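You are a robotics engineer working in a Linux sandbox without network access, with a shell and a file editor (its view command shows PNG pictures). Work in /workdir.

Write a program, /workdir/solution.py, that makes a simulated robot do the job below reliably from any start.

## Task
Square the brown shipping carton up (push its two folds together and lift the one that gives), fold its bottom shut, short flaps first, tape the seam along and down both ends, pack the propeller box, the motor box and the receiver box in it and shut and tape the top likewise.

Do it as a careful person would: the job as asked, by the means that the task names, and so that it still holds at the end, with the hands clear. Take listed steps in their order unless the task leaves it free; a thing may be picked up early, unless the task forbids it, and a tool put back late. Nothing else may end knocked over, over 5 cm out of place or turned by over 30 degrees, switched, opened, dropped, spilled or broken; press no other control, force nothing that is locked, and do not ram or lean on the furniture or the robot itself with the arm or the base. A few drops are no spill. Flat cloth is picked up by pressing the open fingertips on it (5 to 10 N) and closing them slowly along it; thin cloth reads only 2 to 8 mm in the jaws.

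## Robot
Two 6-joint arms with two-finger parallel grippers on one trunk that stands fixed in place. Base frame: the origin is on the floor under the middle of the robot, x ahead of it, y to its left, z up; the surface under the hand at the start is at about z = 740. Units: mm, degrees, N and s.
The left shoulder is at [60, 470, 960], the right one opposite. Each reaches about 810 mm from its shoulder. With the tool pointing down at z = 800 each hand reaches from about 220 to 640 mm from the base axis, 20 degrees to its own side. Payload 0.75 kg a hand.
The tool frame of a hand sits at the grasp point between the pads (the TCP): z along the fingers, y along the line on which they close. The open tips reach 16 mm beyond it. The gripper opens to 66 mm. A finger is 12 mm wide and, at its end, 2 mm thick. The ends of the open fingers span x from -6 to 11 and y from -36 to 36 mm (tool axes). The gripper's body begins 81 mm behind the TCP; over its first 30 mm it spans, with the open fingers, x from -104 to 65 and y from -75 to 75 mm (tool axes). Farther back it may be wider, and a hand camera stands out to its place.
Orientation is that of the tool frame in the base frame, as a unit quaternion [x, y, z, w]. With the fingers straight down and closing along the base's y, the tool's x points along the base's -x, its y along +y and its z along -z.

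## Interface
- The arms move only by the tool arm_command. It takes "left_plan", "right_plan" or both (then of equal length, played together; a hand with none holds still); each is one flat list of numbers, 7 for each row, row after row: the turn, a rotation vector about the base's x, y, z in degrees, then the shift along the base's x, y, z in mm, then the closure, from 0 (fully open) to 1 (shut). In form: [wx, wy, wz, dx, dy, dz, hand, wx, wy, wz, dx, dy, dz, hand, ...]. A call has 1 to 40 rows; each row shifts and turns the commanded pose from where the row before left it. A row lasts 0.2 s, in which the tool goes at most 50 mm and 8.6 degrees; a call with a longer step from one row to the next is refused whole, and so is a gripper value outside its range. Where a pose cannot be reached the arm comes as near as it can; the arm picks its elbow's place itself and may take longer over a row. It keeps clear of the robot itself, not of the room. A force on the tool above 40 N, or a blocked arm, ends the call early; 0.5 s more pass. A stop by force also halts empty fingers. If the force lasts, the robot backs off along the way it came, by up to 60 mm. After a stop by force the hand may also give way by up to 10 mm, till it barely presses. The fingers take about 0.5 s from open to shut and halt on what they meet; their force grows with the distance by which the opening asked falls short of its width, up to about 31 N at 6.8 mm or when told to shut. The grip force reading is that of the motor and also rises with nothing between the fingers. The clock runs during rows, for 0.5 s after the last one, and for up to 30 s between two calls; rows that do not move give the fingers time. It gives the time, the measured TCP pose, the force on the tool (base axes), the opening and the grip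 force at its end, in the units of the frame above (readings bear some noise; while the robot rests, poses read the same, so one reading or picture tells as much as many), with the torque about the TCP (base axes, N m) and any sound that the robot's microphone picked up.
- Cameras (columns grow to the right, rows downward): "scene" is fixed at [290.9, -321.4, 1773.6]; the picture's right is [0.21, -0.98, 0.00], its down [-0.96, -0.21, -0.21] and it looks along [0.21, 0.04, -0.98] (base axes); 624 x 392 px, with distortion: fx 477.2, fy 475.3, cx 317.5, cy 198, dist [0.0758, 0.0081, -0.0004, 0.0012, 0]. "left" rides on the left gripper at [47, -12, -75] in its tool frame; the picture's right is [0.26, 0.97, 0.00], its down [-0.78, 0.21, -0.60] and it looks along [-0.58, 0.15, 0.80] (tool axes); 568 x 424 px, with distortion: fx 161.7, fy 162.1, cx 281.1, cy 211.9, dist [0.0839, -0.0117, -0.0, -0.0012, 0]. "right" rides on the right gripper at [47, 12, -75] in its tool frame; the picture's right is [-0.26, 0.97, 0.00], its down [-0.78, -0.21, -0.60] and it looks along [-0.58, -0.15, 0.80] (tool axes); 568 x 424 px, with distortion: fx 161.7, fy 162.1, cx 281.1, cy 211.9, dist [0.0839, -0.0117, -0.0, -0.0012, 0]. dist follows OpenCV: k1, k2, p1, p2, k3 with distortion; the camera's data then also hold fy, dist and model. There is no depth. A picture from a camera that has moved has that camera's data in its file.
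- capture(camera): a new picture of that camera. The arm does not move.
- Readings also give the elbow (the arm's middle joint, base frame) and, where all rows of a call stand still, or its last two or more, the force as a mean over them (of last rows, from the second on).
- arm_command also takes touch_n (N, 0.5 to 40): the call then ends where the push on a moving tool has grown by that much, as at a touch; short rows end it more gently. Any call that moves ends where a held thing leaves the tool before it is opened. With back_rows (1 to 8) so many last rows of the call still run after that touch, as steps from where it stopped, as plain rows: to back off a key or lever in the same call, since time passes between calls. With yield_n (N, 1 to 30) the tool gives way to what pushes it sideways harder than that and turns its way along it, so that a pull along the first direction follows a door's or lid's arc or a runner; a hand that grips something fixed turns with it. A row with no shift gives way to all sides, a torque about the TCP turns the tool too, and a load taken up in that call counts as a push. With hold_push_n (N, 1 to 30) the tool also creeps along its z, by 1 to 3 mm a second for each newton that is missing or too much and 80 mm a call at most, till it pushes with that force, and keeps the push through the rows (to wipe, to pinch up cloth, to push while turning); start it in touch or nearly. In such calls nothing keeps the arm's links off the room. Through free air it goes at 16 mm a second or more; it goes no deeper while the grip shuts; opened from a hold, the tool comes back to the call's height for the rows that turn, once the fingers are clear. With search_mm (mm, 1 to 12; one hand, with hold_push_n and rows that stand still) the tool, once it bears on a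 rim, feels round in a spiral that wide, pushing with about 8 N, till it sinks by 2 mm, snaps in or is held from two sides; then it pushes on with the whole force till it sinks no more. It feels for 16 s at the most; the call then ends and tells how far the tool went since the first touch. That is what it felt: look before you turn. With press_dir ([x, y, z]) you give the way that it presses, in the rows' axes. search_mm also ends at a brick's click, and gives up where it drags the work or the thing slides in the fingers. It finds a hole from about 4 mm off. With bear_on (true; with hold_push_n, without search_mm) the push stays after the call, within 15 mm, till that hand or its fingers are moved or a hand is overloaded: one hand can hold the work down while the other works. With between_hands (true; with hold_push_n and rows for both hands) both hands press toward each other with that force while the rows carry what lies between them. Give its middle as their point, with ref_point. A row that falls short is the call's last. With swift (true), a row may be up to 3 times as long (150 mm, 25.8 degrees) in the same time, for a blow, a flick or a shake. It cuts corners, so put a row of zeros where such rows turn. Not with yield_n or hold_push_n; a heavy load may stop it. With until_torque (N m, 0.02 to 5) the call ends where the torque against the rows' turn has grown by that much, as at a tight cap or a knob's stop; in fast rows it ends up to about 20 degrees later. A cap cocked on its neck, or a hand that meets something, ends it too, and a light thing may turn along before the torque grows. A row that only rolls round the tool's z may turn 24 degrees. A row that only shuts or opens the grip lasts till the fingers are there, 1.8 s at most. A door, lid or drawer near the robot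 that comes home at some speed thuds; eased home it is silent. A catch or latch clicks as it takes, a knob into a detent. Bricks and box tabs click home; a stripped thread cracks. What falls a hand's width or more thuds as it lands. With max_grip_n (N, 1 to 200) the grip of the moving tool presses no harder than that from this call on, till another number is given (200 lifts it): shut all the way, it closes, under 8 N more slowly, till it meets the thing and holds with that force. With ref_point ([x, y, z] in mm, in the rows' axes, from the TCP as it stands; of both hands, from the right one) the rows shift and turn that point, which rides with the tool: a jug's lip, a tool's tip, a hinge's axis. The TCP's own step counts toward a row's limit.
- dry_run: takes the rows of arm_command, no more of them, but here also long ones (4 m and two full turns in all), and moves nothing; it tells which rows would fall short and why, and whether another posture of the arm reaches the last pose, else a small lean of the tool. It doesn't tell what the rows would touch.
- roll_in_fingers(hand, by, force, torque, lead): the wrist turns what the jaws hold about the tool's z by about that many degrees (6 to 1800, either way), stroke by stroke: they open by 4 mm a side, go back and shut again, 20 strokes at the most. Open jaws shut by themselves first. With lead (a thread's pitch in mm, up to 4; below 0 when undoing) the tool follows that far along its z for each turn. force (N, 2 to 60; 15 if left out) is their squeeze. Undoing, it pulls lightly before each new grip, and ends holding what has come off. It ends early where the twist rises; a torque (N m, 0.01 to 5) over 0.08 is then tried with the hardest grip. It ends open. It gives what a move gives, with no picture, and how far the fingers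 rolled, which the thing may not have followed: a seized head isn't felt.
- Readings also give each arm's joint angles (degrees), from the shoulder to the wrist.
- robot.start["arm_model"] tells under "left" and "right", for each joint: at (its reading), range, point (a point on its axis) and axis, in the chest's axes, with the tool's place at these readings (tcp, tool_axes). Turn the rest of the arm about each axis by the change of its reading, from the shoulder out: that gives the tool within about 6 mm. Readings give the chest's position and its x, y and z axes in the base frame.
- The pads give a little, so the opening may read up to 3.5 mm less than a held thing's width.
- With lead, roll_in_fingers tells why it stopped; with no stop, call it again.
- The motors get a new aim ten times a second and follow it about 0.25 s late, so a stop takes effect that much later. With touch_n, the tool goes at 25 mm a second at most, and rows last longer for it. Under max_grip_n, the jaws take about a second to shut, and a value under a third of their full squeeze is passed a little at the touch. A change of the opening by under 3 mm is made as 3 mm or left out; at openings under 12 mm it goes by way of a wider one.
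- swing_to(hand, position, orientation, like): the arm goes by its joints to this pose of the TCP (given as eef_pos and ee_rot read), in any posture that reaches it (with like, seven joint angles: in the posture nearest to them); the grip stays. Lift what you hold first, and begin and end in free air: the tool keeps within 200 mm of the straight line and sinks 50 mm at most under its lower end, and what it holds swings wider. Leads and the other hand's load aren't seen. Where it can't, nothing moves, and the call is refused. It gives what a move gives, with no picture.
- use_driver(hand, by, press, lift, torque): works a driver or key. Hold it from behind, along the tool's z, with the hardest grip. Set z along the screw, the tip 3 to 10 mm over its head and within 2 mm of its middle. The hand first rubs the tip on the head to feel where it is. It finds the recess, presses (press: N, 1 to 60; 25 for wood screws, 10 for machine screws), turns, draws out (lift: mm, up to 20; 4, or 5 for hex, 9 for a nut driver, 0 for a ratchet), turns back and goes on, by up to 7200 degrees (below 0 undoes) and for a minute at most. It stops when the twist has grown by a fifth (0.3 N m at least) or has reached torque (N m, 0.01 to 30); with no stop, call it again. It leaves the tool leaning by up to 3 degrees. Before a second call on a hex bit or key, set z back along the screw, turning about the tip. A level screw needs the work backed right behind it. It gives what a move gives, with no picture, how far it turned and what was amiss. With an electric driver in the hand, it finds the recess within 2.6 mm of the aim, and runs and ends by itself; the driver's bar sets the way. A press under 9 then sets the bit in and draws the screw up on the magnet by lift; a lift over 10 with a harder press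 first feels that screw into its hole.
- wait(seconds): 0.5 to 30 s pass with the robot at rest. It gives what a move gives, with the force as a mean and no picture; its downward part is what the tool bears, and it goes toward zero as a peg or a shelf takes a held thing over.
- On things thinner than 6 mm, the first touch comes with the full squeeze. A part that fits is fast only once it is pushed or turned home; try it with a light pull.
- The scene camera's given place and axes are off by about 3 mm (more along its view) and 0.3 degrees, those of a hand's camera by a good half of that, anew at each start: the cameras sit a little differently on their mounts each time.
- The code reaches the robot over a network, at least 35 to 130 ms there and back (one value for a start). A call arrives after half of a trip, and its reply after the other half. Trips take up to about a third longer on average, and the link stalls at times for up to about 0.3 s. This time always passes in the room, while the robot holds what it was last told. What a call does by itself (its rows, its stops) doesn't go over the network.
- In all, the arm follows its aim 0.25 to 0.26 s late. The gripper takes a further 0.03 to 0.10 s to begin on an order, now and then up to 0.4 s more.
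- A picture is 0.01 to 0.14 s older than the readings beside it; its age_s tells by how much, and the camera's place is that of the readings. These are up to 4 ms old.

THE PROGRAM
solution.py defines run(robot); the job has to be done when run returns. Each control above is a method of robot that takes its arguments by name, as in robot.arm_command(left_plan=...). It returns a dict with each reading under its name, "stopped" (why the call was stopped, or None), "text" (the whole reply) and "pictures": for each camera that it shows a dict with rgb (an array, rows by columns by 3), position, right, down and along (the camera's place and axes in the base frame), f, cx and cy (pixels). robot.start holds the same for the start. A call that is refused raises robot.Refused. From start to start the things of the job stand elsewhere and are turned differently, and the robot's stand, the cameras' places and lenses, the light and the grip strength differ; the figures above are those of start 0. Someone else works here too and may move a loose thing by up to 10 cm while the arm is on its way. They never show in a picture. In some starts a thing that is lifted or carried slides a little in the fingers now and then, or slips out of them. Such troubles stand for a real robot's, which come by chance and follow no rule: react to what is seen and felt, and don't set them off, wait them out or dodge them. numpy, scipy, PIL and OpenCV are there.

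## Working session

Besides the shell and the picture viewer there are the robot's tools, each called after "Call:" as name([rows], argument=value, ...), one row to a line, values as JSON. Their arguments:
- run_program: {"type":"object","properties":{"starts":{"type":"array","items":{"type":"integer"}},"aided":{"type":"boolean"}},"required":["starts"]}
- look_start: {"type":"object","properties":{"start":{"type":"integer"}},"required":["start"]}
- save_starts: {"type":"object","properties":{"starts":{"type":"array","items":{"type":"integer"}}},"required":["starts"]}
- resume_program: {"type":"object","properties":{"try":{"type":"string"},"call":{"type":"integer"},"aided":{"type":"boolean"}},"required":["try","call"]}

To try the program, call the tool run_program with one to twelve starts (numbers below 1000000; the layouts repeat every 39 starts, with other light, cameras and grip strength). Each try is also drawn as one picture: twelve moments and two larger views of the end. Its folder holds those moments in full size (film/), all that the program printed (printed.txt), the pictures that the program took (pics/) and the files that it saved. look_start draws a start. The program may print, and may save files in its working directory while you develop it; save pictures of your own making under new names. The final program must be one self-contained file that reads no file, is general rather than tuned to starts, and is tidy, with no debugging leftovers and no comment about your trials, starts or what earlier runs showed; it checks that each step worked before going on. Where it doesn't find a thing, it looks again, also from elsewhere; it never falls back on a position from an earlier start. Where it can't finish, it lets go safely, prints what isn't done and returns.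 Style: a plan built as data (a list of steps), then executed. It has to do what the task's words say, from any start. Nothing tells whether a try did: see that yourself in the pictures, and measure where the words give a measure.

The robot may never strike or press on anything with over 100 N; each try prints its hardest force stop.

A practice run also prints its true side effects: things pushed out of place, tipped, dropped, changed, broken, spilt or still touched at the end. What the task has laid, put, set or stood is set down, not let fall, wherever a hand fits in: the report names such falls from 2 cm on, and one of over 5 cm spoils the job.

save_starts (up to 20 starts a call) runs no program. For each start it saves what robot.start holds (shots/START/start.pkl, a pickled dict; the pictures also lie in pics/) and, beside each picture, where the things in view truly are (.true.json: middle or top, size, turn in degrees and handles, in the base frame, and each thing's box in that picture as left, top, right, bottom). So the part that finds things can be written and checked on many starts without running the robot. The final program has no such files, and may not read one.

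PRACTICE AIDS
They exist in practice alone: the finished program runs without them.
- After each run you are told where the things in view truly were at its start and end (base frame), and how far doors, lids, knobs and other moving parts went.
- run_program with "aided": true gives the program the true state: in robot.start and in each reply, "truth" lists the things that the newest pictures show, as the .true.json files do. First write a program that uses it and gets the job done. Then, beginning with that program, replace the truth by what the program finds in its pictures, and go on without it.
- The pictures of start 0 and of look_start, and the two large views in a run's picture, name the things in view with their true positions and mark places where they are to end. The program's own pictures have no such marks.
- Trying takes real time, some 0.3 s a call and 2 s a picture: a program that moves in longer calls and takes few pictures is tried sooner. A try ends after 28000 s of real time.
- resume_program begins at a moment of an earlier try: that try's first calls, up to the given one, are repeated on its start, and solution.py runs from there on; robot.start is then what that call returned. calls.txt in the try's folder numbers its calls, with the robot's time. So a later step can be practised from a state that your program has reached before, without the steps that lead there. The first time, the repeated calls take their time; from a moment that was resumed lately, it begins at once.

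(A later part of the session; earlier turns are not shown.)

Call:
run_program(starts=[29,32,34,36,100,110,75,114,115,55], aided=true)

```text
start 29: the program ran to its end; ended at 936 s after 477 calls; force stops 0; side effects: none; picture: runs/100_start29/film.png
truly, at the start (base frame, mm): brown shipping carton middle [435.0, -155.0, 742.0], turned -90.0 degrees; propeller box middle [376.0, 180.0, 757.0], turned 4.0 degrees; brown shipping carton inside top [390.0, -155.0, 828.0], turned -90.0 degrees; motor box middle [456.0, 53.0, 760.0], turned 74.0 degrees; receiver box middle [642.0, 71.0, 755.0], turned -21.0 degrees; brown shipping carton back bottom flap middle [341.0, -325.0, 752.0], turned to 0.0 degrees (shut 90.0, open 0.0); brown shipping carton back wall middle [435.0, -325.0, 752.0], turned to 178.0 degrees (shut 90.0, open 0.0); brown shipping carton right bottom flap middle [345.0, -360.0, 745.0], turned to -0.0 degrees (shut 90.0, open 0.0); brown shipping carton right wall middle [435.0, -360.0, 745.0], turned to 2.0 degrees (shut 90.0, open 0.0); brown shipping carton front bottom flap middle [341.0, -155.0, 742.0], turned to 0.0 degrees (shut 90.0, open 0.0); brown shipping carton left bottom flap middle [345.0, -120.0, 749.0], turned to 0.0 degrees (shut 90.0, open 0.0); brown shipping carton back top flap middle [529.0, -325.0, 752.0], turned to 0.0 degrees (shut 90.0, open 0.0); brown shipping carton left wall middle [435.0, -120.0, 749.0], turned to 2.0 degrees (shut 90.0, open 0.0); brown shipping carton right top flap middle [525.0, -360.0, 745.0], turned to -0.0 degrees (shut 90.0, open 0.0); brown shipping carton front top flap middle [529.0, -155.0, 742.0], turned to 0.0 degrees (shut 90.0, open 0.0); brown shipping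 carton left top flap middle [525.0, -120.0, 749.0], turned to 0.0 degrees (shut 90.0, open 0.0)
truly, at the end (base frame, mm): brown shipping carton middle [391.0, -21.0, 792.0], turned -19.0 degrees; red tape gun middle [455.0, -593.0, 769.0], turned 11.0 degrees; brown shipping carton back wall middle [339.0, -187.0, 792.0], turned to 92.2 degrees (shut 90.0, open 0.0)
truly, parts that move: brown shipping carton back bottom flap turns from 90 (shut) to 0 (open) degrees: 0 at the start, -61.4 to 90.4 on the way, 90 at the end; brown shipping carton back wall turns from 90 (shut) to 0 (open) degrees: 178 at the start, 45 to 178 on the way, 92.2 at the end; brown shipping carton right bottom flap turns from 90 (shut) to 0 (open) degrees: -0 at the start, -0 to 158.4 on the way, 89.8 at the end; brown shipping carton right wall turns from 90 (shut) to 0 (open) degrees: 2 at the start, 2 to 135 on the way, 87.8 at the end; brown shipping carton front bottom flap turns from 90 (shut) to 0 (open) degrees: 0 at the start, -6.7 to 90.4 on the way, 90 at the end; brown shipping carton left bottom flap turns from 90 (shut) to 0 (open) degrees: 0 at the start, -1.3 to 158.2 on the way, 89.8 at the end; brown shipping carton back top flap turns from 90 (shut) to 0 (open) degrees: 0 at the start, -63 to 90.4 on the way, 90.1 at the end; brown shipping carton left wall turns from 90 (shut) to 0 (open) degrees: 2 at the start, 2 to 135 on the way, 87.8 at the end

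start 32: the program ran to its end; ended at 954 s after 497 calls; force stops 0; side effects: none; picture: runs/100_start32/film.png
truly, at the start (base frame, mm): propeller box middle [370.0, -14.0, 757.0], turned 135.0 degrees; brown shipping carton inside top [485.0, -209.0, 828.0], turned -93.0 degrees; motor box middle [412.0, 165.0, 760.0], turned -30.0 degrees; receiver box middle [542.0, 161.0, 755.0], turned -66.0 degrees; brown shipping carton front bottom flap middle [436.0, -206.0, 742.0], turned to 0.0 degrees (shut 90.0, open 0.0); brown shipping carton left bottom flap middle [442.0, -172.0, 749.0], turned to 0.0 degrees (shut 90.0, open 0.0); brown shipping carton back bottom flap middle [427.0, -376.0, 752.0], turned to 0.0 degrees (shut 90.0, open 0.0); brown shipping carton right bottom flap middle [429.0, -411.0, 745.0], turned to -0.0 degrees (shut 90.0, open 0.0); brown shipping carton left wall middle [531.0, -177.0, 749.0], turned to 2.0 degrees (shut 90.0, open 0.0); brown shipping carton back wall middle [520.0, -381.0, 752.0], turned to 178.0 degrees (shut 90.0, open 0.0); brown shipping carton right wall middle [518.0, -417.0, 745.0], turned to 2.0 degrees (shut 90.0, open 0.0); brown shipping carton left top flap middle [621.0, -181.0, 749.0], turned to 0.0 degrees (shut 90.0, open 0.0); brown shipping carton front top flap middle [623.0, -217.0, 742.0], turned to 0.0 degrees (shut 90.0, open 0.0)
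truly, at the end (base frame, mm): brown shipping carton middle [391.0, -19.0, 792.0], turned -19.0 degrees; red tape gun middle [518.0, -604.0, 769.0], turned 8.0 degrees; brown shipping carton back wall middle [341.0, -185.0, 792.0], turned to 92.3 degrees (shut 90.0, open 0.0)
truly, parts that move: brown shipping carton front bottom flap turns from 90 (shut) to 0 (open) degrees: 0 at the start, -7.3 to 90.4 on the way, 90 at the end; brown shipping carton left bottom flap turns from 90 (shut) to 0 (open) degrees: 0 at the start, -1.5 to 158 on the way, 89.8 at the end; brown shipping carton back bottom flap turns from 90 (shut) to 0 (open) degrees: 0 at the start, -62.7 to 90.4 on the way, 90 at the end; brown shipping carton right bottom flap turns from 90 (shut) to 0 (open) degrees: -0 at the start, -0 to 157.2 on the way, 89.8 at the end; brown shipping carton left wall turns from 90 (shut) to 0 (open) degrees: 2 at the start, 2 to 135 on the way, 87.7 at the end; brown shipping carton back wall turns from 90 (shut) to 0 (open) degrees: 178 at the start, 45 to 178 on the way, 92.3 at the end; brown shipping carton right wall turns from 90 (shut) to 0 (open) degrees: 2 at the start, 2 to 135 on the way, 87.7 at the end; brown shipping carton left top flap turns from 90 (shut) to 0 (open) degrees: 0 at the start, -0.9 to 156.6 on the way, 91.8 at the end

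start 34: the program ran to its end; ended at 860 s after 480 calls; force stops 0; side effects: none; picture: runs/100_start34/film.png
truly, at the start (base frame, mm): propeller box middle [536.0, 84.0, 757.0], turned -4.0 degrees; brown shipping carton inside top [406.0, -129.0, 828.0], turned -100.0 degrees; motor box middle [310.0, 94.0, 760.0], turned -62.0 degrees; receiver box middle [563.0, 183.0, 755.0], turned -37.0 degrees; brown shipping carton back wall middle [421.0, -304.0, 752.0], turned to 178.0 degrees (shut 90.0, open 0.0); brown shipping carton back bottom flap middle [329.0, -288.0, 752.0], turned to 0.0 degrees (shut 90.0, open 0.0); brown shipping carton back top flap middle [514.0, -320.0, 752.0], turned to 0.0 degrees (shut 90.0, open 0.0); brown shipping carton right bottom flap middle [327.0, -324.0, 745.0], turned to -0.0 degrees (shut 90.0, open 0.0); brown shipping carton front bottom flap middle [358.0, -121.0, 742.0], turned to 0.0 degrees (shut 90.0, open 0.0); brown shipping carton left wall middle [456.0, -102.0, 749.0], turned to 2.0 degrees (shut 90.0, open 0.0); brown shipping carton left bottom flap middle [367.0, -87.0, 749.0], turned to 0.0 degrees (shut 90.0, open 0.0); brown shipping carton front top flap middle [543.0, -153.0, 742.0], turned to 0.0 degrees (shut 90.0, open 0.0); brown shipping carton left top flap middle [545.0, -117.0, 749.0], turned to 0.0 degrees (shut 90.0, open 0.0); leaflet middle [756.0, -202.0, 873.0], turned -95.0 degrees; red tape gun middle [557.0, -583.0, 769.0], turned 34.0 degrees
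truly, at the end (base frame, mm): brown shipping carton middle [388.0, -20.0, 792.0], turned -19.0 degrees
truly, parts that move: brown shipping carton back wall turns from 90 (shut) to 0 (open) degrees: 178 at the start, 45 to 178 on the way, 92.3 at the end; brown shipping carton back bottom flap turns from 90 (shut) to 0 (open) degrees: 0 at the start, -62.8 to 90.4 on the way, 90 at the end; brown shipping carton back top flap turns from 90 (shut) to 0 (open) degrees: 0 at the start, -61.3 to 90.4 on the way, 90.1 at the end; brown shipping carton right bottom flap turns from 90 (shut) to 0 (open) degrees: -0 at the start, -0 to 162.4 on the way, 89.8 at the end; brown shipping carton front bottom flap turns from 90 (shut) to 0 (open) degrees: 0 at the start, -6 to 90.3 on the way, 90 at the end; brown shipping carton left wall turns from 90 (shut) to 0 (open) degrees: 2 at the start, 2 to 135 on the way, 87.7 at the end; brown shipping carton left bottom flap turns from 90 (shut) to 0 (open) degrees: 0 at the start, -0.4 to 156.8 on the way, 89.8 at the end; brown shipping carton front top flap turns from 90 (shut) to 0 (open) degrees: 0 at the start, -61 to 90.4 on the way, 90.4 at the end

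start 36: the program ran to its end; ended at 958 s after 504 calls; force stops 0; side effects: none; picture: runs/100_start36/film.png
truly, at the start (base frame, mm): propeller box middle [655.0, 156.0, 757.0], turned -73.0 degrees; brown shipping carton inside top [454.0, -172.0, 828.0], turned -95.0 degrees; motor box middle [520.0, 51.0, 760.0], turned 27.0 degrees; receiver box middle [526.0, 170.0, 755.0], turned 171.0 degrees; brown shipping carton left bottom flap middle [412.0, -133.0, 749.0], turned to 0.0 degrees (shut 90.0, open 0.0); brown shipping carton front bottom flap middle [405.0, -167.0, 742.0], turned to 0.0 degrees (shut 90.0, open 0.0); brown shipping carton left wall middle [501.0, -141.0, 749.0], turned to 2.0 degrees (shut 90.0, open 0.0); brown shipping carton back bottom flap middle [389.0, -337.0, 752.0], turned to 0.0 degrees (shut 90.0, open 0.0); brown shipping carton right bottom flap middle [389.0, -372.0, 745.0], turned to -0.0 degrees (shut 90.0, open 0.0); brown shipping carton back wall middle [482.0, -345.0, 752.0], turned to 178.0 degrees (shut 90.0, open 0.0); brown shipping carton left top flap middle [591.0, -150.0, 749.0], turned to 0.0 degrees (shut 90.0, open 0.0); brown shipping carton front top flap middle [592.0, -185.0, 742.0], turned to 0.0 degrees (shut 90.0, open 0.0)
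truly, at the end (base frame, mm): brown shipping carton middle [426.0, -29.0, 792.0], turned -22.0 degrees
truly, parts that move: brown shipping carton left bottom flap turns from 90 (shut) to 0 (open) degrees: 0 at the start, -1.4 to 158.2 on the way, 89.8 at the end; brown shipping carton front bottom flap turns from 90 (shut) to 0 (open) degrees: 0 at the start, -7.2 to 90.4 on the way, 90 at the end; brown shipping carton left wall turns from 90 (shut) to 0 (open) degrees: 2 at the start, 2 to 135 on the way, 87.8 at the end; brown shipping carton back bottom flap turns from 90 (shut) to 0 (open) degrees: 0 at the start, -55.9 to 90.4 on the way, 90 at the end; brown shipping carton right bottom flap turns from 90 (shut) to 0 (open) degrees: -0 at the start, -0 to 160.2 on the way, 89.8 at the end; brown shipping carton back wall turns from 90 (shut) to 0 (open) degrees: 178 at the start, 45 to 178 on the way, 92.2 at the end; brown shipping carton left top flap turns from 90 (shut) to 0 (open) degrees: 0 at the start, -1.3 to 159.7 on the way, 93.8 at the end; brown shipping carton front top flap turns from 90 (shut) to 0 (open) degrees: 0 at the start, -65.6 to 90.4 on the way, 90.4 at the end

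start 100: the program ran to its end; ended at 993 s after 491 calls; force stops 0; side effects: none; picture: runs/100_start100/film.png
truly, at the start (base frame, mm): brown shipping carton middle [336.0, -79.0, 742.0], turned -102.0 degrees; propeller box middle [423.0, 168.0, 757.0], turned 67.0 degrees; brown shipping carton inside top [292.0, -70.0, 828.0], turned -102.0 degrees; motor box middle [226.0, 160.0, 760.0], turned -127.0 degrees; receiver box middle [558.0, 172.0, 755.0], turned -63.0 degrees; red tape gun middle [475.0, -531.0, 769.0], turned -15.0 degrees; brown shipping carton right top flap middle [383.0, -298.0, 745.0], turned to -0.0 degrees (shut 90.0, open 0.0); brown shipping carton back top flap middle [394.0, -264.0, 752.0], turned to 0.0 degrees (shut 90.0, open 0.0); brown shipping carton right wall middle [295.0, -280.0, 745.0], turned to 2.0 degrees (shut 90.0, open 0.0); brown shipping carton back wall middle [302.0, -245.0, 752.0], turned to 178.0 degrees (shut 90.0, open 0.0); brown shipping carton left bottom flap middle [255.0, -27.0, 749.0], turned to 0.0 degrees (shut 90.0, open 0.0); brown shipping carton left wall middle [343.0, -45.0, 749.0], turned to 2.0 degrees (shut 90.0, open 0.0); brown shipping carton front bottom flap middle [244.0, -60.0, 742.0], turned to 0.0 degrees (shut 90.0, open 0.0); brown shipping carton back bottom flap middle [210.0, -227.0, 752.0], turned to 0.0 degrees (shut 90.0, open 0.0); brown shipping carton left top flap middle [431.0, -63.0, 749.0], turned to 0.0 degrees (shut 90.0, open 0.0); leaflet middle [606.0, -152.0, 873.0], turned -87.0 degrees
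truly, at the end (base frame, mm): brown shipping carton middle [396.0, -30.0, 792.0], turned -19.0 degrees
truly, parts that move: brown shipping carton right top flap turns from 90 (shut) to 0 (open) degrees: -0 at the start, -0 to 158.9 on the way, 93.1 at the end; brown shipping carton back top flap turns from 90 (shut) to 0 (open) degrees: 0 at the start, -63.9 to 90.4 on the way, 90.2 at the end; brown shipping carton right wall turns from 90 (shut) to 0 (open) degrees: 2 at the start, 2 to 134.7 on the way, 87.8 at the end; brown shipping carton back wall turns from 90 (shut) to 0 (open) degrees: 178 at the start, 45.3 to 178 on the way, 92.2 at the end; brown shipping carton left bottom flap turns from 90 (shut) to 0 (open) degrees: 0 at the start, -0.4 to 157.4 on the way, 89.8 at the end; brown shipping carton left wall turns from 90 (shut) to 0 (open) degrees: 2 at the start, 2 to 134.7 on the way, 87.8 at the end; brown shipping carton front bottom flap turns from 90 (shut) to 0 (open) degrees: 0 at the start, -7.9 to 90.3 on the way, 90 at the end; brown shipping carton back bottom flap turns from 90 (shut) to 0 (open) degrees: 0 at the start, -66 to 90.4 on the way, 90 at the end

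start 110: the program ran to its end; ended at 913 s after 492 calls; force stops 0; side effects: none; picture: runs/100_start110/film.png
truly, at the start (base frame, mm): brown shipping carton middle [529.0, -212.0, 742.0], turned -93.0 degrees; propeller box middle [370.0, -14.0, 757.0], turned 135.0 degrees; brown shipping carton inside top [485.0, -209.0, 828.0], turned -93.0 degrees; motor box middle [412.0, 165.0, 760.0], turned -30.0 degrees; receiver box middle [543.0, 161.0, 755.0], turned -66.0 degrees; brown shipping carton front bottom flap middle [436.0, -207.0, 742.0], turned to 0.0 degrees (shut 90.0, open 0.0); brown shipping carton left bottom flap middle [442.0, -172.0, 749.0], turned to 0.0 degrees (shut 90.0, open 0.0); brown shipping carton back bottom flap middle [426.0, -376.0, 752.0], turned to 0.0 degrees (shut 90.0, open 0.0); brown shipping carton left wall middle [531.0, -177.0, 749.0], turned to 2.0 degrees (shut 90.0, open 0.0); brown shipping carton back wall middle [520.0, -381.0, 752.0], turned to 178.0 degrees (shut 90.0, open 0.0); brown shipping carton left top flap middle [621.0, -182.0, 749.0], turned to 0.0 degrees (shut 90.0, open 0.0); brown shipping carton front top flap middle [623.0, -217.0, 742.0], turned to 0.0 degrees (shut 90.0, open 0.0); brown shipping carton back top flap middle [614.0, -387.0, 752.0], turned to 0.0 degrees (shut 90.0, open 0.0); leaflet middle [783.0, -282.0, 873.0], turned -96.0 degrees; red tape gun middle [509.0, -604.0, 769.0], turned 6.0 degrees
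truly, at the end (base frame, mm): brown shipping carton middle [395.0, -24.0, 792.0], turned -18.0 degrees; brown shipping carton back wall middle [347.0, -191.0, 792.0], turned to 92.3 degrees (shut 90.0, open 0.0); brown shipping carton back top flap middle [360.0, -150.0, 843.0], turned to 90.1 degrees (shut 90.0, open 0.0); brown shipping carton left top flap middle [297.0, -81.0, 837.0], turned to 93.1 degrees (shut 90.0, open 0.0); brown shipping carton right top flap middle [445.0, -134.0, 837.0], turned to 93.5 degrees (shut 90.0, open 0.0); red tape gun middle [513.0, -604.0, 769.0], turned 9.0 degrees
truly, parts that move: brown shipping carton front bottom flap turns from 90 (shut) to 0 (open) degrees: 0 at the start, -7.3 to 90.4 on the way, 90 at the end; brown shipping carton left bottom flap turns from 90 (shut) to 0 (open) degrees: 0 at the start, -1 to 159 on the way, 89.8 at the end; brown shipping carton back bottom flap turns from 90 (shut) to 0 (open) degrees: 0 at the start, -60 to 90.3 on the way, 90 at the end; brown shipping carton left wall turns from 90 (shut) to 0 (open) degrees: 2 at the start, 2 to 135 on the way, 87.7 at the end; brown shipping carton back wall turns from 90 (shut) to 0 (open) degrees: 178 at the start, 45 to 178 on the way, 92.3 at the end; brown shipping carton left top flap turns from 90 (shut) to 0 (open) degrees: 0 at the start, -1.4 to 158.4 on the way, 93.1 at the end; brown shipping carton front top flap turns from 90 (shut) to 0 (open) degrees: 0 at the start, -62 to 90.4 on the way, 90.3 at the end; brown shipping carton back top flap turns from 90 (shut) to 0 (open) degrees: 0 at the start, -62.2 to 90.4 on the way, 90.1 at the end

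start 75: the program ran to its end; ended at 992 s after 501 calls; force stops 0; side effects: none; picture: runs/100_start75/film.png
truly, at the start (base frame, mm): brown shipping carton middle [498.0, -176.0, 742.0], turned -95.0 degrees; propeller box middle [655.0, 156.0, 757.0], turned -73.0 degrees; brown shipping carton inside top [454.0, -172.0, 828.0], turned -95.0 degrees; motor box middle [520.0, 51.0, 760.0], turned 27.0 degrees; receiver box middle [526.0, 171.0, 755.0], turned 171.0 degrees; brown shipping carton back bottom flap middle [389.0, -336.0, 752.0], turned to 0.0 degrees (shut 90.0, open 0.0); brown shipping carton back wall middle [482.0, -345.0, 752.0], turned to 178.0 degrees (shut 90.0, open 0.0); brown shipping carton front bottom flap middle [405.0, -167.0, 742.0], turned to 0.0 degrees (shut 90.0, open 0.0); brown shipping carton left bottom flap middle [412.0, -133.0, 749.0], turned to 0.0 degrees (shut 90.0, open 0.0); brown shipping carton left wall middle [501.0, -141.0, 749.0], turned to 2.0 degrees (shut 90.0, open 0.0); brown shipping carton back top flap middle [576.0, -354.0, 752.0], turned to 0.0 degrees (shut 90.0, open 0.0); brown shipping carton front top flap middle [592.0, -185.0, 742.0], turned to 0.0 degrees (shut 90.0, open 0.0); brown shipping carton left top flap middle [591.0, -149.0, 749.0], turned to 0.0 degrees (shut 90.0, open 0.0); leaflet middle [816.0, -227.0, 873.0], turned -91.0 degrees; red tape gun middle [636.0, -565.0, 769.0], turned -2.0 degrees
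truly, at the end (base frame, mm): brown shipping carton middle [417.0, -15.0, 792.0], turned -19.0 degrees; brown shipping carton back wall middle [366.0, -181.0, 792.0], turned to 92.1 degrees (shut 90.0, open 0.0); brown shipping carton back top flap middle [380.0, -141.0, 843.0], turned to 90.2 degrees (shut 90.0, open 0.0); brown shipping carton left top flap middle [317.0, -71.0, 834.0], turned to 96.3 degrees (shut 90.0, open 0.0)
truly, parts that move: brown shipping carton back bottom flap turns from 90 (shut) to 0 (open) degrees: 0 at the start, -59.5 to 90.4 on the way, 90 at the end; brown shipping carton back wall turns from 90 (shut) to 0 (open) degrees: 178 at the start, 45 to 178 on the way, 92.1 at the end; brown shipping carton front bottom flap turns from 90 (shut) to 0 (open) degrees: 0 at the start, -7.9 to 90.4 on the way, 90 at the end; brown shipping carton left bottom flap turns from 90 (shut) to 0 (open) degrees: 0 at the start, -1.4 to 158.3 on the way, 89.8 at the end; brown shipping carton left wall turns from 90 (shut) to 0 (open) degrees: 2 at the start, 2 to 135 on the way, 87.9 at the end; brown shipping carton back top flap turns from 90 (shut) to 0 (open) degrees: 0 at the start, -64.8 to 90.4 on the way, 90.2 at the end; brown shipping carton front top flap turns from 90 (shut) to 0 (open) degrees: 0 at the start, -66.6 to 90.4 on the way, 90.4 at the end; brown shipping carton left top flap turns from 90 (shut) to 0 (open) degrees: 0 at the start, -1.3 to 163.8 on the way, 96.3 at the end

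start 114: the program ran to its end; ended at 910 s after 507 calls; force stops 0; side effects: none; picture: runs/100_start114/film.png
truly, at the start (base frame, mm): propeller box middle [655.0, 156.0, 757.0], turned -73.0 degrees; brown shipping carton inside top [454.0, -172.0, 828.0], turned -95.0 degrees; motor box middle [520.0, 51.0, 760.0], turned 27.0 degrees; receiver box middle [526.0, 171.0, 755.0], turned 171.0 degrees; brown shipping carton left bottom flap middle [412.0, -133.0, 749.0], turned to 0.0 degrees (shut 90.0, open 0.0); brown shipping carton front bottom flap middle [405.0, -167.0, 742.0], turned to 0.0 degrees (shut 90.0, open 0.0); brown shipping carton left wall middle [501.0, -141.0, 749.0], turned to 2.0 degrees (shut 90.0, open 0.0); brown shipping carton back bottom flap middle [389.0, -336.0, 752.0], turned to 0.0 degrees (shut 90.0, open 0.0); brown shipping carton right bottom flap middle [390.0, -372.0, 745.0], turned to -0.0 degrees (shut 90.0, open 0.0); brown shipping carton back wall middle [482.0, -345.0, 752.0], turned to 178.0 degrees (shut 90.0, open 0.0); brown shipping carton left top flap middle [591.0, -149.0, 749.0], turned to 0.0 degrees (shut 90.0, open 0.0); brown shipping carton front top flap middle [592.0, -185.0, 742.0], turned to 0.0 degrees (shut 90.0, open 0.0); brown shipping carton right wall middle [479.0, -380.0, 745.0], turned to 2.0 degrees (shut 90.0, open 0.0); brown shipping carton back top flap middle [576.0, -354.0, 752.0], turned to 0.0 degrees (shut 90.0, open 0.0)
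truly, at the end (base frame, mm): brown shipping carton middle [418.0, -19.0, 792.0], turned -21.0 degrees
truly, parts that move: brown shipping carton left bottom flap turns from 90 (shut) to 0 (open) degrees: 0 at the start, -1.1 to 158.4 on the way, 89.8 at the end; brown shipping carton front bottom flap turns from 90 (shut) to 0 (open) degrees: 0 at the start, -6.9 to 90.4 on the way, 90 at the end; brown shipping carton left wall turns from 90 (shut) to 0 (open) degrees: 2 at the start, 2 to 135 on the way, 87.8 at the end; brown shipping carton back bottom flap turns from 90 (shut) to 0 (open) degrees: 0 at the start, -57.1 to 90.4 on the way, 90 at the end; brown shipping carton right bottom flap turns from 90 (shut) to 0 (open) degrees: -0 at the start, -0 to 161.1 on the way, 89.8 at the end; brown shipping carton back wall turns from 90 (shut) to 0 (open) degrees: 178 at the start, 45 to 178 on the way, 92.2 at the end; brown shipping carton left top flap turns from 90 (shut) to 0 (open) degrees: 0 at the start, -1.3 to 164.1 on the way, 96.4 at the end; brown shipping carton front top flap turns from 90 (shut) to 0 (open) degrees: 0 at the start, -64.4 to 90.4 on the way, 90.4 at the end

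start 115: the program ran to its end; ended at 826 s after 475 calls; force stops 0; side effects: none; picture: runs/100_start115/film.png
truly, at the start (base frame, mm): brown shipping carton middle [412.0, -126.0, 742.0], turned -74.0 degrees; propeller box middle [481.0, 236.0, 757.0], turned -87.0 degrees; brown shipping carton inside top [369.0, -138.0, 828.0], turned -74.0 degrees; motor box middle [380.0, 141.0, 760.0], turned 101.0 degrees; receiver box middle [542.0, 84.0, 755.0], turned 57.0 degrees; brown shipping carton back wall middle [458.0, -290.0, 752.0], turned to 178.0 degrees (shut 90.0, open 0.0); brown shipping carton back bottom flap middle [367.0, -315.0, 752.0], turned to 0.0 degrees (shut 90.0, open 0.0); brown shipping carton left wall middle [403.0, -93.0, 749.0], turned to 2.0 degrees (shut 90.0, open 0.0); brown shipping carton front bottom flap middle [322.0, -152.0, 742.0], turned to 0.0 degrees (shut 90.0, open 0.0); brown shipping carton back top flap middle [548.0, -265.0, 752.0], turned to 0.0 degrees (shut 90.0, open 0.0); brown shipping carton left bottom flap middle [316.0, -117.0, 749.0], turned to 0.0 degrees (shut 90.0, open 0.0); brown shipping carton front top flap middle [503.0, -101.0, 742.0], turned to 0.0 degrees (shut 90.0, open 0.0); brown shipping carton left top flap middle [490.0, -69.0, 749.0], turned to 0.0 degrees (shut 90.0, open 0.0); leaflet middle [763.0, -238.0, 873.0], turned -81.0 degrees; red tape gun middle [506.0, -584.0, 769.0], turned 2.0 degrees
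truly, at the end (base frame, mm): brown shipping carton middle [393.0, -17.0, 792.0], turned -19.0 degrees; brown shipping carton back wall middle [341.0, -183.0, 792.0], turned to 92.3 degrees (shut 90.0, open 0.0); brown shipping carton back top flap middle [356.0, -142.0, 843.0], turned to 90.2 degrees (shut 90.0, open 0.0); brown shipping carton left top flap middle [293.0, -73.0, 834.0], turned to 96.5 degrees (shut 90.0, open 0.0); red tape gun middle [506.0, -583.0, 769.0], turned 3.0 degrees
truly, parts that move: brown shipping carton back wall turns from 90 (shut) to 0 (open) degrees: 178 at the start, 45 to 178 on the way, 92.3 at the end; brown shipping carton back bottom flap turns from 90 (shut) to 0 (open) degrees: 0 at the start, -61.5 to 90.4 on the way, 90 at the end; brown shipping carton left wall turns from 90 (shut) to 0 (open) degrees: 2 at the start, 2 to 135 on the way, 87.7 at the end; brown shipping carton front bottom flap turns from 90 (shut) to 0 (open) degrees: 0 at the start, -7.7 to 90.3 on the way, 90 at the end; brown shipping carton back top flap turns from 90 (shut) to 0 (open) degrees: 0 at the start, -64.2 to 90.4 on the way, 90.2 at the end; brown shipping carton left bottom flap turns from 90 (shut) to 0 (open) degrees: 0 at the start, -1.2 to 157.1 on the way, 89.8 at the end; brown shipping carton front top flap turns from 90 (shut) to 0 (open) degrees: 0 at the start, -65.2 to 90.4 on the way, 90.4 at the end; brown shipping carton left top flap turns from 90 (shut) to 0 (open) degrees: 0 at the start, -1.1 to 164.5 on the way, 96.5 at the end

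start 55: the program ran to its end; ended at 903 s after 520 calls; force stops 0; side effects: none; picture: runs/100_start55/film.png
truly, at the start (base frame, mm): propeller box middle [420.0, 71.0, 757.0], turned 91.0 degrees; brown shipping carton inside top [401.0, -143.0, 828.0], turned -95.0 degrees; motor box middle [560.0, 254.0, 760.0], turned 120.0 degrees; receiver box middle [617.0, 50.0, 755.0], turned 80.0 degrees; brown shipping carton left bottom flap middle [359.0, -104.0, 749.0], turned to 0.0 degrees (shut 90.0, open 0.0); brown shipping carton front bottom flap middle [352.0, -139.0, 742.0], turned to 0.0 degrees (shut 90.0, open 0.0); brown shipping carton left wall middle [448.0, -112.0, 749.0], turned to 2.0 degrees (shut 90.0, open 0.0); brown shipping carton back bottom flap middle [338.0, -308.0, 752.0], turned to 0.0 degrees (shut 90.0, open 0.0); brown shipping carton back wall middle [431.0, -316.0, 752.0], turned to 178.0 degrees (shut 90.0, open 0.0); brown shipping carton left top flap middle [538.0, -120.0, 749.0], turned to 0.0 degrees (shut 90.0, open 0.0); brown shipping carton front top flap middle [539.0, -155.0, 742.0], turned to 0.0 degrees (shut 90.0, open 0.0); brown shipping carton back top flap middle [525.0, -324.0, 752.0], turned to 0.0 degrees (shut 90.0, open 0.0)
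truly, at the end (base frame, mm): brown shipping carton middle [418.0, -18.0, 792.0], turned -19.0 degrees; brown shipping carton back wall middle [366.0, -184.0, 792.0], turned to 92.2 degrees (shut 90.0, open 0.0); brown shipping carton back top flap middle [381.0, -143.0, 843.0], turned to 90.1 degrees (shut 90.0, open 0.0); brown shipping carton left top flap middle [319.0, -73.0, 835.0], turned to 95.5 degrees (shut 90.0, open 0.0); red tape gun middle [523.0, -570.0, 769.0], turned 17.0 degrees; brown shipping carton right top flap middle [466.0, -128.0, 837.0], turned to 93.0 degrees (shut 90.0, open 0.0)
truly, parts that move: brown shipping carton left bottom flap turns from 90 (shut) to 0 (open) degrees: 0 at the start, -1 to 156.6 on the way, 89.8 at the end; brown shipping carton front bottom flap turns from 90 (shut) to 0 (open) degrees: 0 at the start, -7 to 90.3 on the way, 90 at the end; brown shipping carton left wall turns from 90 (shut) to 0 (open) degrees: 2 at the start, 2 to 135 on the way, 87.8 at the end; brown shipping carton back bottom flap turns from 90 (shut) to 0 (open) degrees: 0 at the start, -57.9 to 90.4 on the way, 90 at the end; brown shipping carton back wall turns from 90 (shut) to 0 (open) degrees: 178 at the start, 45 to 178 on the way, 92.2 at the end; brown shipping carton left top flap turns from 90 (shut) to 0 (open) degrees: 0 at the start, -1.3 to 162.7 on the way, 95.5 at the end; brown shipping carton front top flap turns from 90 (shut) to 0 (open) degrees: 0 at the start, -64.4 to 90.4 on the way, 90.4 at the end; brown shipping carton back top flap turns from 90 (shut) to 0 (open) degrees: 0 at the start, -64.4 to 90.4 on the way, 90.1 at the end
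```

```bash
cd /workdir; dev/S 100 | cut -c1-220
```

```text
== 100_start100: ALL DONE [490 992s  [1.0, 1.0, 1.0 [1.0, 1.0, 1.0  0.0 0.0; 0.41 1.0; 0.0 0.0; 0.43 0.68; 0.23 0.36; 0.78 0.98;
== 100_start110: ALL DONE [490 912s  [1.0, 1.0, 1.0 [1.0, 1.0, 1.0  0.3 0.48; 0.1 1.0; 0.55 0.76; 0.89 1.0;
== 100_start114: ALL DONE [505 910s  [1.0, 1.0, 1.0 [1.0, 1.0, 1.0  0.67 1.0; 0.59 0.67; 0.93 1.0;
== 100_start115: ALL DONE [473 826s  [1.0, 1.0, 1.0 [1.0, 1.0, 1.0  0.5 0.6; 0.37 0.46; 1.11 1.0;
== 100_start29: ALL DONE [476 936s  [1.0, 1.0, 1.0 [1.0, 1.0, 1.0  0.0 0.0; 0.19 1.0; 0.0 0.0; 0.37 0.73; 0.25 0.32; 0.86 1.0;
== 100_start32: ALL DONE [496 954s  [1.0, 1.0, 1.0 [1.0, 1.0, 1.0  0.33 0.43; 0.24 0.27; 0.29 0.67; 0.24 0.27; 0.3 0.7; 0.74 0.89;
     pack the propeller box: it did not work
     pack the propeller box: the propeller box is not in sight
== 100_start34: ALL DONE [478 860s  [1.0, 1.0, 1.0 [1.0, 1.0, 1.0  0.92 1.0; 0.77 0.87; 1.16 1.0;
== 100_start36: ALL DONE [502 958s  [1.0, 1.0, 1.0 [1.0, 1.0, 1.0  0.92 1.0; 0.63 0.78; 1.2 1.0;
== 100_start55: ALL DONE [518 903s  [1.0, 1.0, 1.0 [1.0, 1.0, 1.0  0.0 1.0; 0.01 0.99; 0.87 1.0;
     fold the bottom's short flaps: the carton shears
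== 100_start75: ALL DONE [499 992s  [1.0, 1.0, 1.0 [1.0, 1.0, 1.0  0.34 0.52; 0.63 0.79; 0.96 1.0;
```

```bash
cd /workdir && ls dev && grep -n "def packed" -A60 dev/job.py && grep -n "INSIDE_LOOKOUTS" dev/job.py
```

```text
L
S
TE.py
TL
TS.py
V
__pycache__
boxset.py
build.py
core.py
core_085.py
crop.py
eye.py
eye_080.py
eye_082.py
fric.py
geo.py
gun.py
head.txt
job.py
job_066.py
job_067.py
job_069.py
job_075.py
job_080.py
job_082.py
job_083.py
job_085.py
job_090.py
lay.py
lib.py
mo.py
mont.py
ortho.py
pics.py
plan.py
rig.py
sol_dev.py
solution_088.py
tp.py
609:    def packed(self, name):
610-        """Whether the box shows in the carton: by its colour or, under glare, as a patch where it was let go."""
611-        self.withdraw("left")
612-        place = self.see_carton()
613-        shares = (inside_shares(view, BOXES[name], place, PACKING[name][1][-1]) for view in self.views(None, "left", INSIDE_LOOKOUTS))
614-        return any(coloured > 0.3 or (name == self.put and covered > 0.8) for coloured, covered in shares)
615-
616-    # ------------------------------------------------------------ squaring up
617-
618-    def place_blank(self):
619-        """Drag the flat carton to where both hands reach it."""
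620-        self.carton = None
621-        body, goal = self.body, self.station("flat") - min(self.cramped(), 18) * X
622-        for _ in range(4):
623-            if apart(self.see_blank(), goal) < 14:
624-                return
625-            places, solids = np.linspace(self.flat, goal, 5), self.obstacles()
626-            ways = [[pressing(at(place, TABLE + 12) + turn(Z * place[2]) @ [100, 25, 0], place[2] + swing, lean) for place in places]
627-                    for lean in (10, 0, 20, 30) for swing in (90, 110, 130, 70, 50)]
628-            way = max(ways, key=lambda way: min(20, *(room("right", p, R, solids) for p, R, _ in way)))
629-            p, R, grip = way[0]
630-            self.travel(right=(p + 60 * Z, R, grip))
631-            body.go(right=(p + 10 * Z,), speed=18, within=4)
632-            body.move(right=[(p,), (p, None, None, -10 * Z)], speed=5)
633-            rise, push = (body["right"].p[2] - p[2]) * Z, 4 * unit(way[-1][0] - p) - 10 * Z
634-            body.move(right=[(p + rise, R, None, push) for p, R, _ in way], speed=14)
635-            body.move(right=[body.shift("right", 0, None, NO_PUSH), body.shift("right", 60 * Z)], speed=20)
636-            self.flat = goal
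637-            self.withdraw("right")
638-        raise Trouble("the flat carton does not follow the fingers")
639-
640-    def opening_grips(self, x, y, yaw, rise, lift, angle, back_bend, front_bend, pull):
641-        axes = carton_axes(yaw, rise)
642-        u, n, h = axes.T
643-        k, s = cs(angle)
644-        across = SHORT * (k * u + s * h)
645-        origin = at(A([x + self.ahead / 2, y, 0]) - across / 2, TABLE + lift + (HINGE_LONG + FLAP) * cs(rise)[1])
646-        hinge = origin - HINGE_LONG * n
647-        front = flap_grip(hinge + FRONT_AT * u + 2 * h, axes, -1, front_bend, FRONT_FAN, PINCH)
648-        back = flap_grip(hinge + (BACK_AT - SHORT) * u + across + 5 * h, axes, 1, back_bend, BACK_FAN, PINCH)
649-        force = pull * (k * h - s * u)
650-        return (*front, None, -force), (*back, None, force)
651-
652-    def catch_flap(self):
653-        """Hold the flat carton down, and get a finger under the flap of the wall that lies uppermost."""
654-        body = self.body
655-        origin, axes = at(self.flat, TABLE), carton_axes(self.flat[2])
656-        u, n, _ = axes.T
657-        spot, hold, _ = reaching("left", origin + 125 * u + 15 * n + 12 * Z)
658-        hinge = origin + BACK_AT * u - HINGE_LONG * n + 11 * Z
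659-        R = flap_grip(hinge, axes, 1, np.interp(self.flat[0], (404, 425), (69, 62)), BACK_FAN, 0)[1]  # steeper near the robot's stand
660-        near_tip = TIP * R[:, 2] + SPAN / 2 * R[:, 1]
661-        start = at(hinge - (FLAP + 7) * n - near_tip, TABLE + lowest(R))
662-        body.go(left=(spot + 90 * Z, hold, 0), right=(start + 110 * Z, R, 0), by_joints=True, within=9)
663-        body.go(left=(spot + 10 * Z,), right=(start + 10 * Z,), within=4)
664-        body.move(left=[(spot,), (spot, None, None, -15 * Z)], right=[(start,), (start, None, None, -3 * Z)], speed=6)
665-        start[2] = body["right"].p[2]
666-        body.move(left=(None, None, None, -15 * Z - 2 * n),
667-                  right=[(start + 2 * Z, None, None, NO_PUSH), (start + 8 * n + 3.5 * Z,), (start + 10 * n + 5 * Z, None, None, 3 * n)], speed=4)
668-        for bend, depth in ((10, 6), (25, 8), (40, 10), (55, 12), (66, 14)):
669-            k, s = cs(bend)
9:INSIDE_LOOKOUTS = [(340, 40), (390, 70)]
613:        shares = (inside_shares(view, BOXES[name], place, PACKING[name][1][-1]) for view in self.views(None, "left", INSIDE_LOOKOUTS))
```

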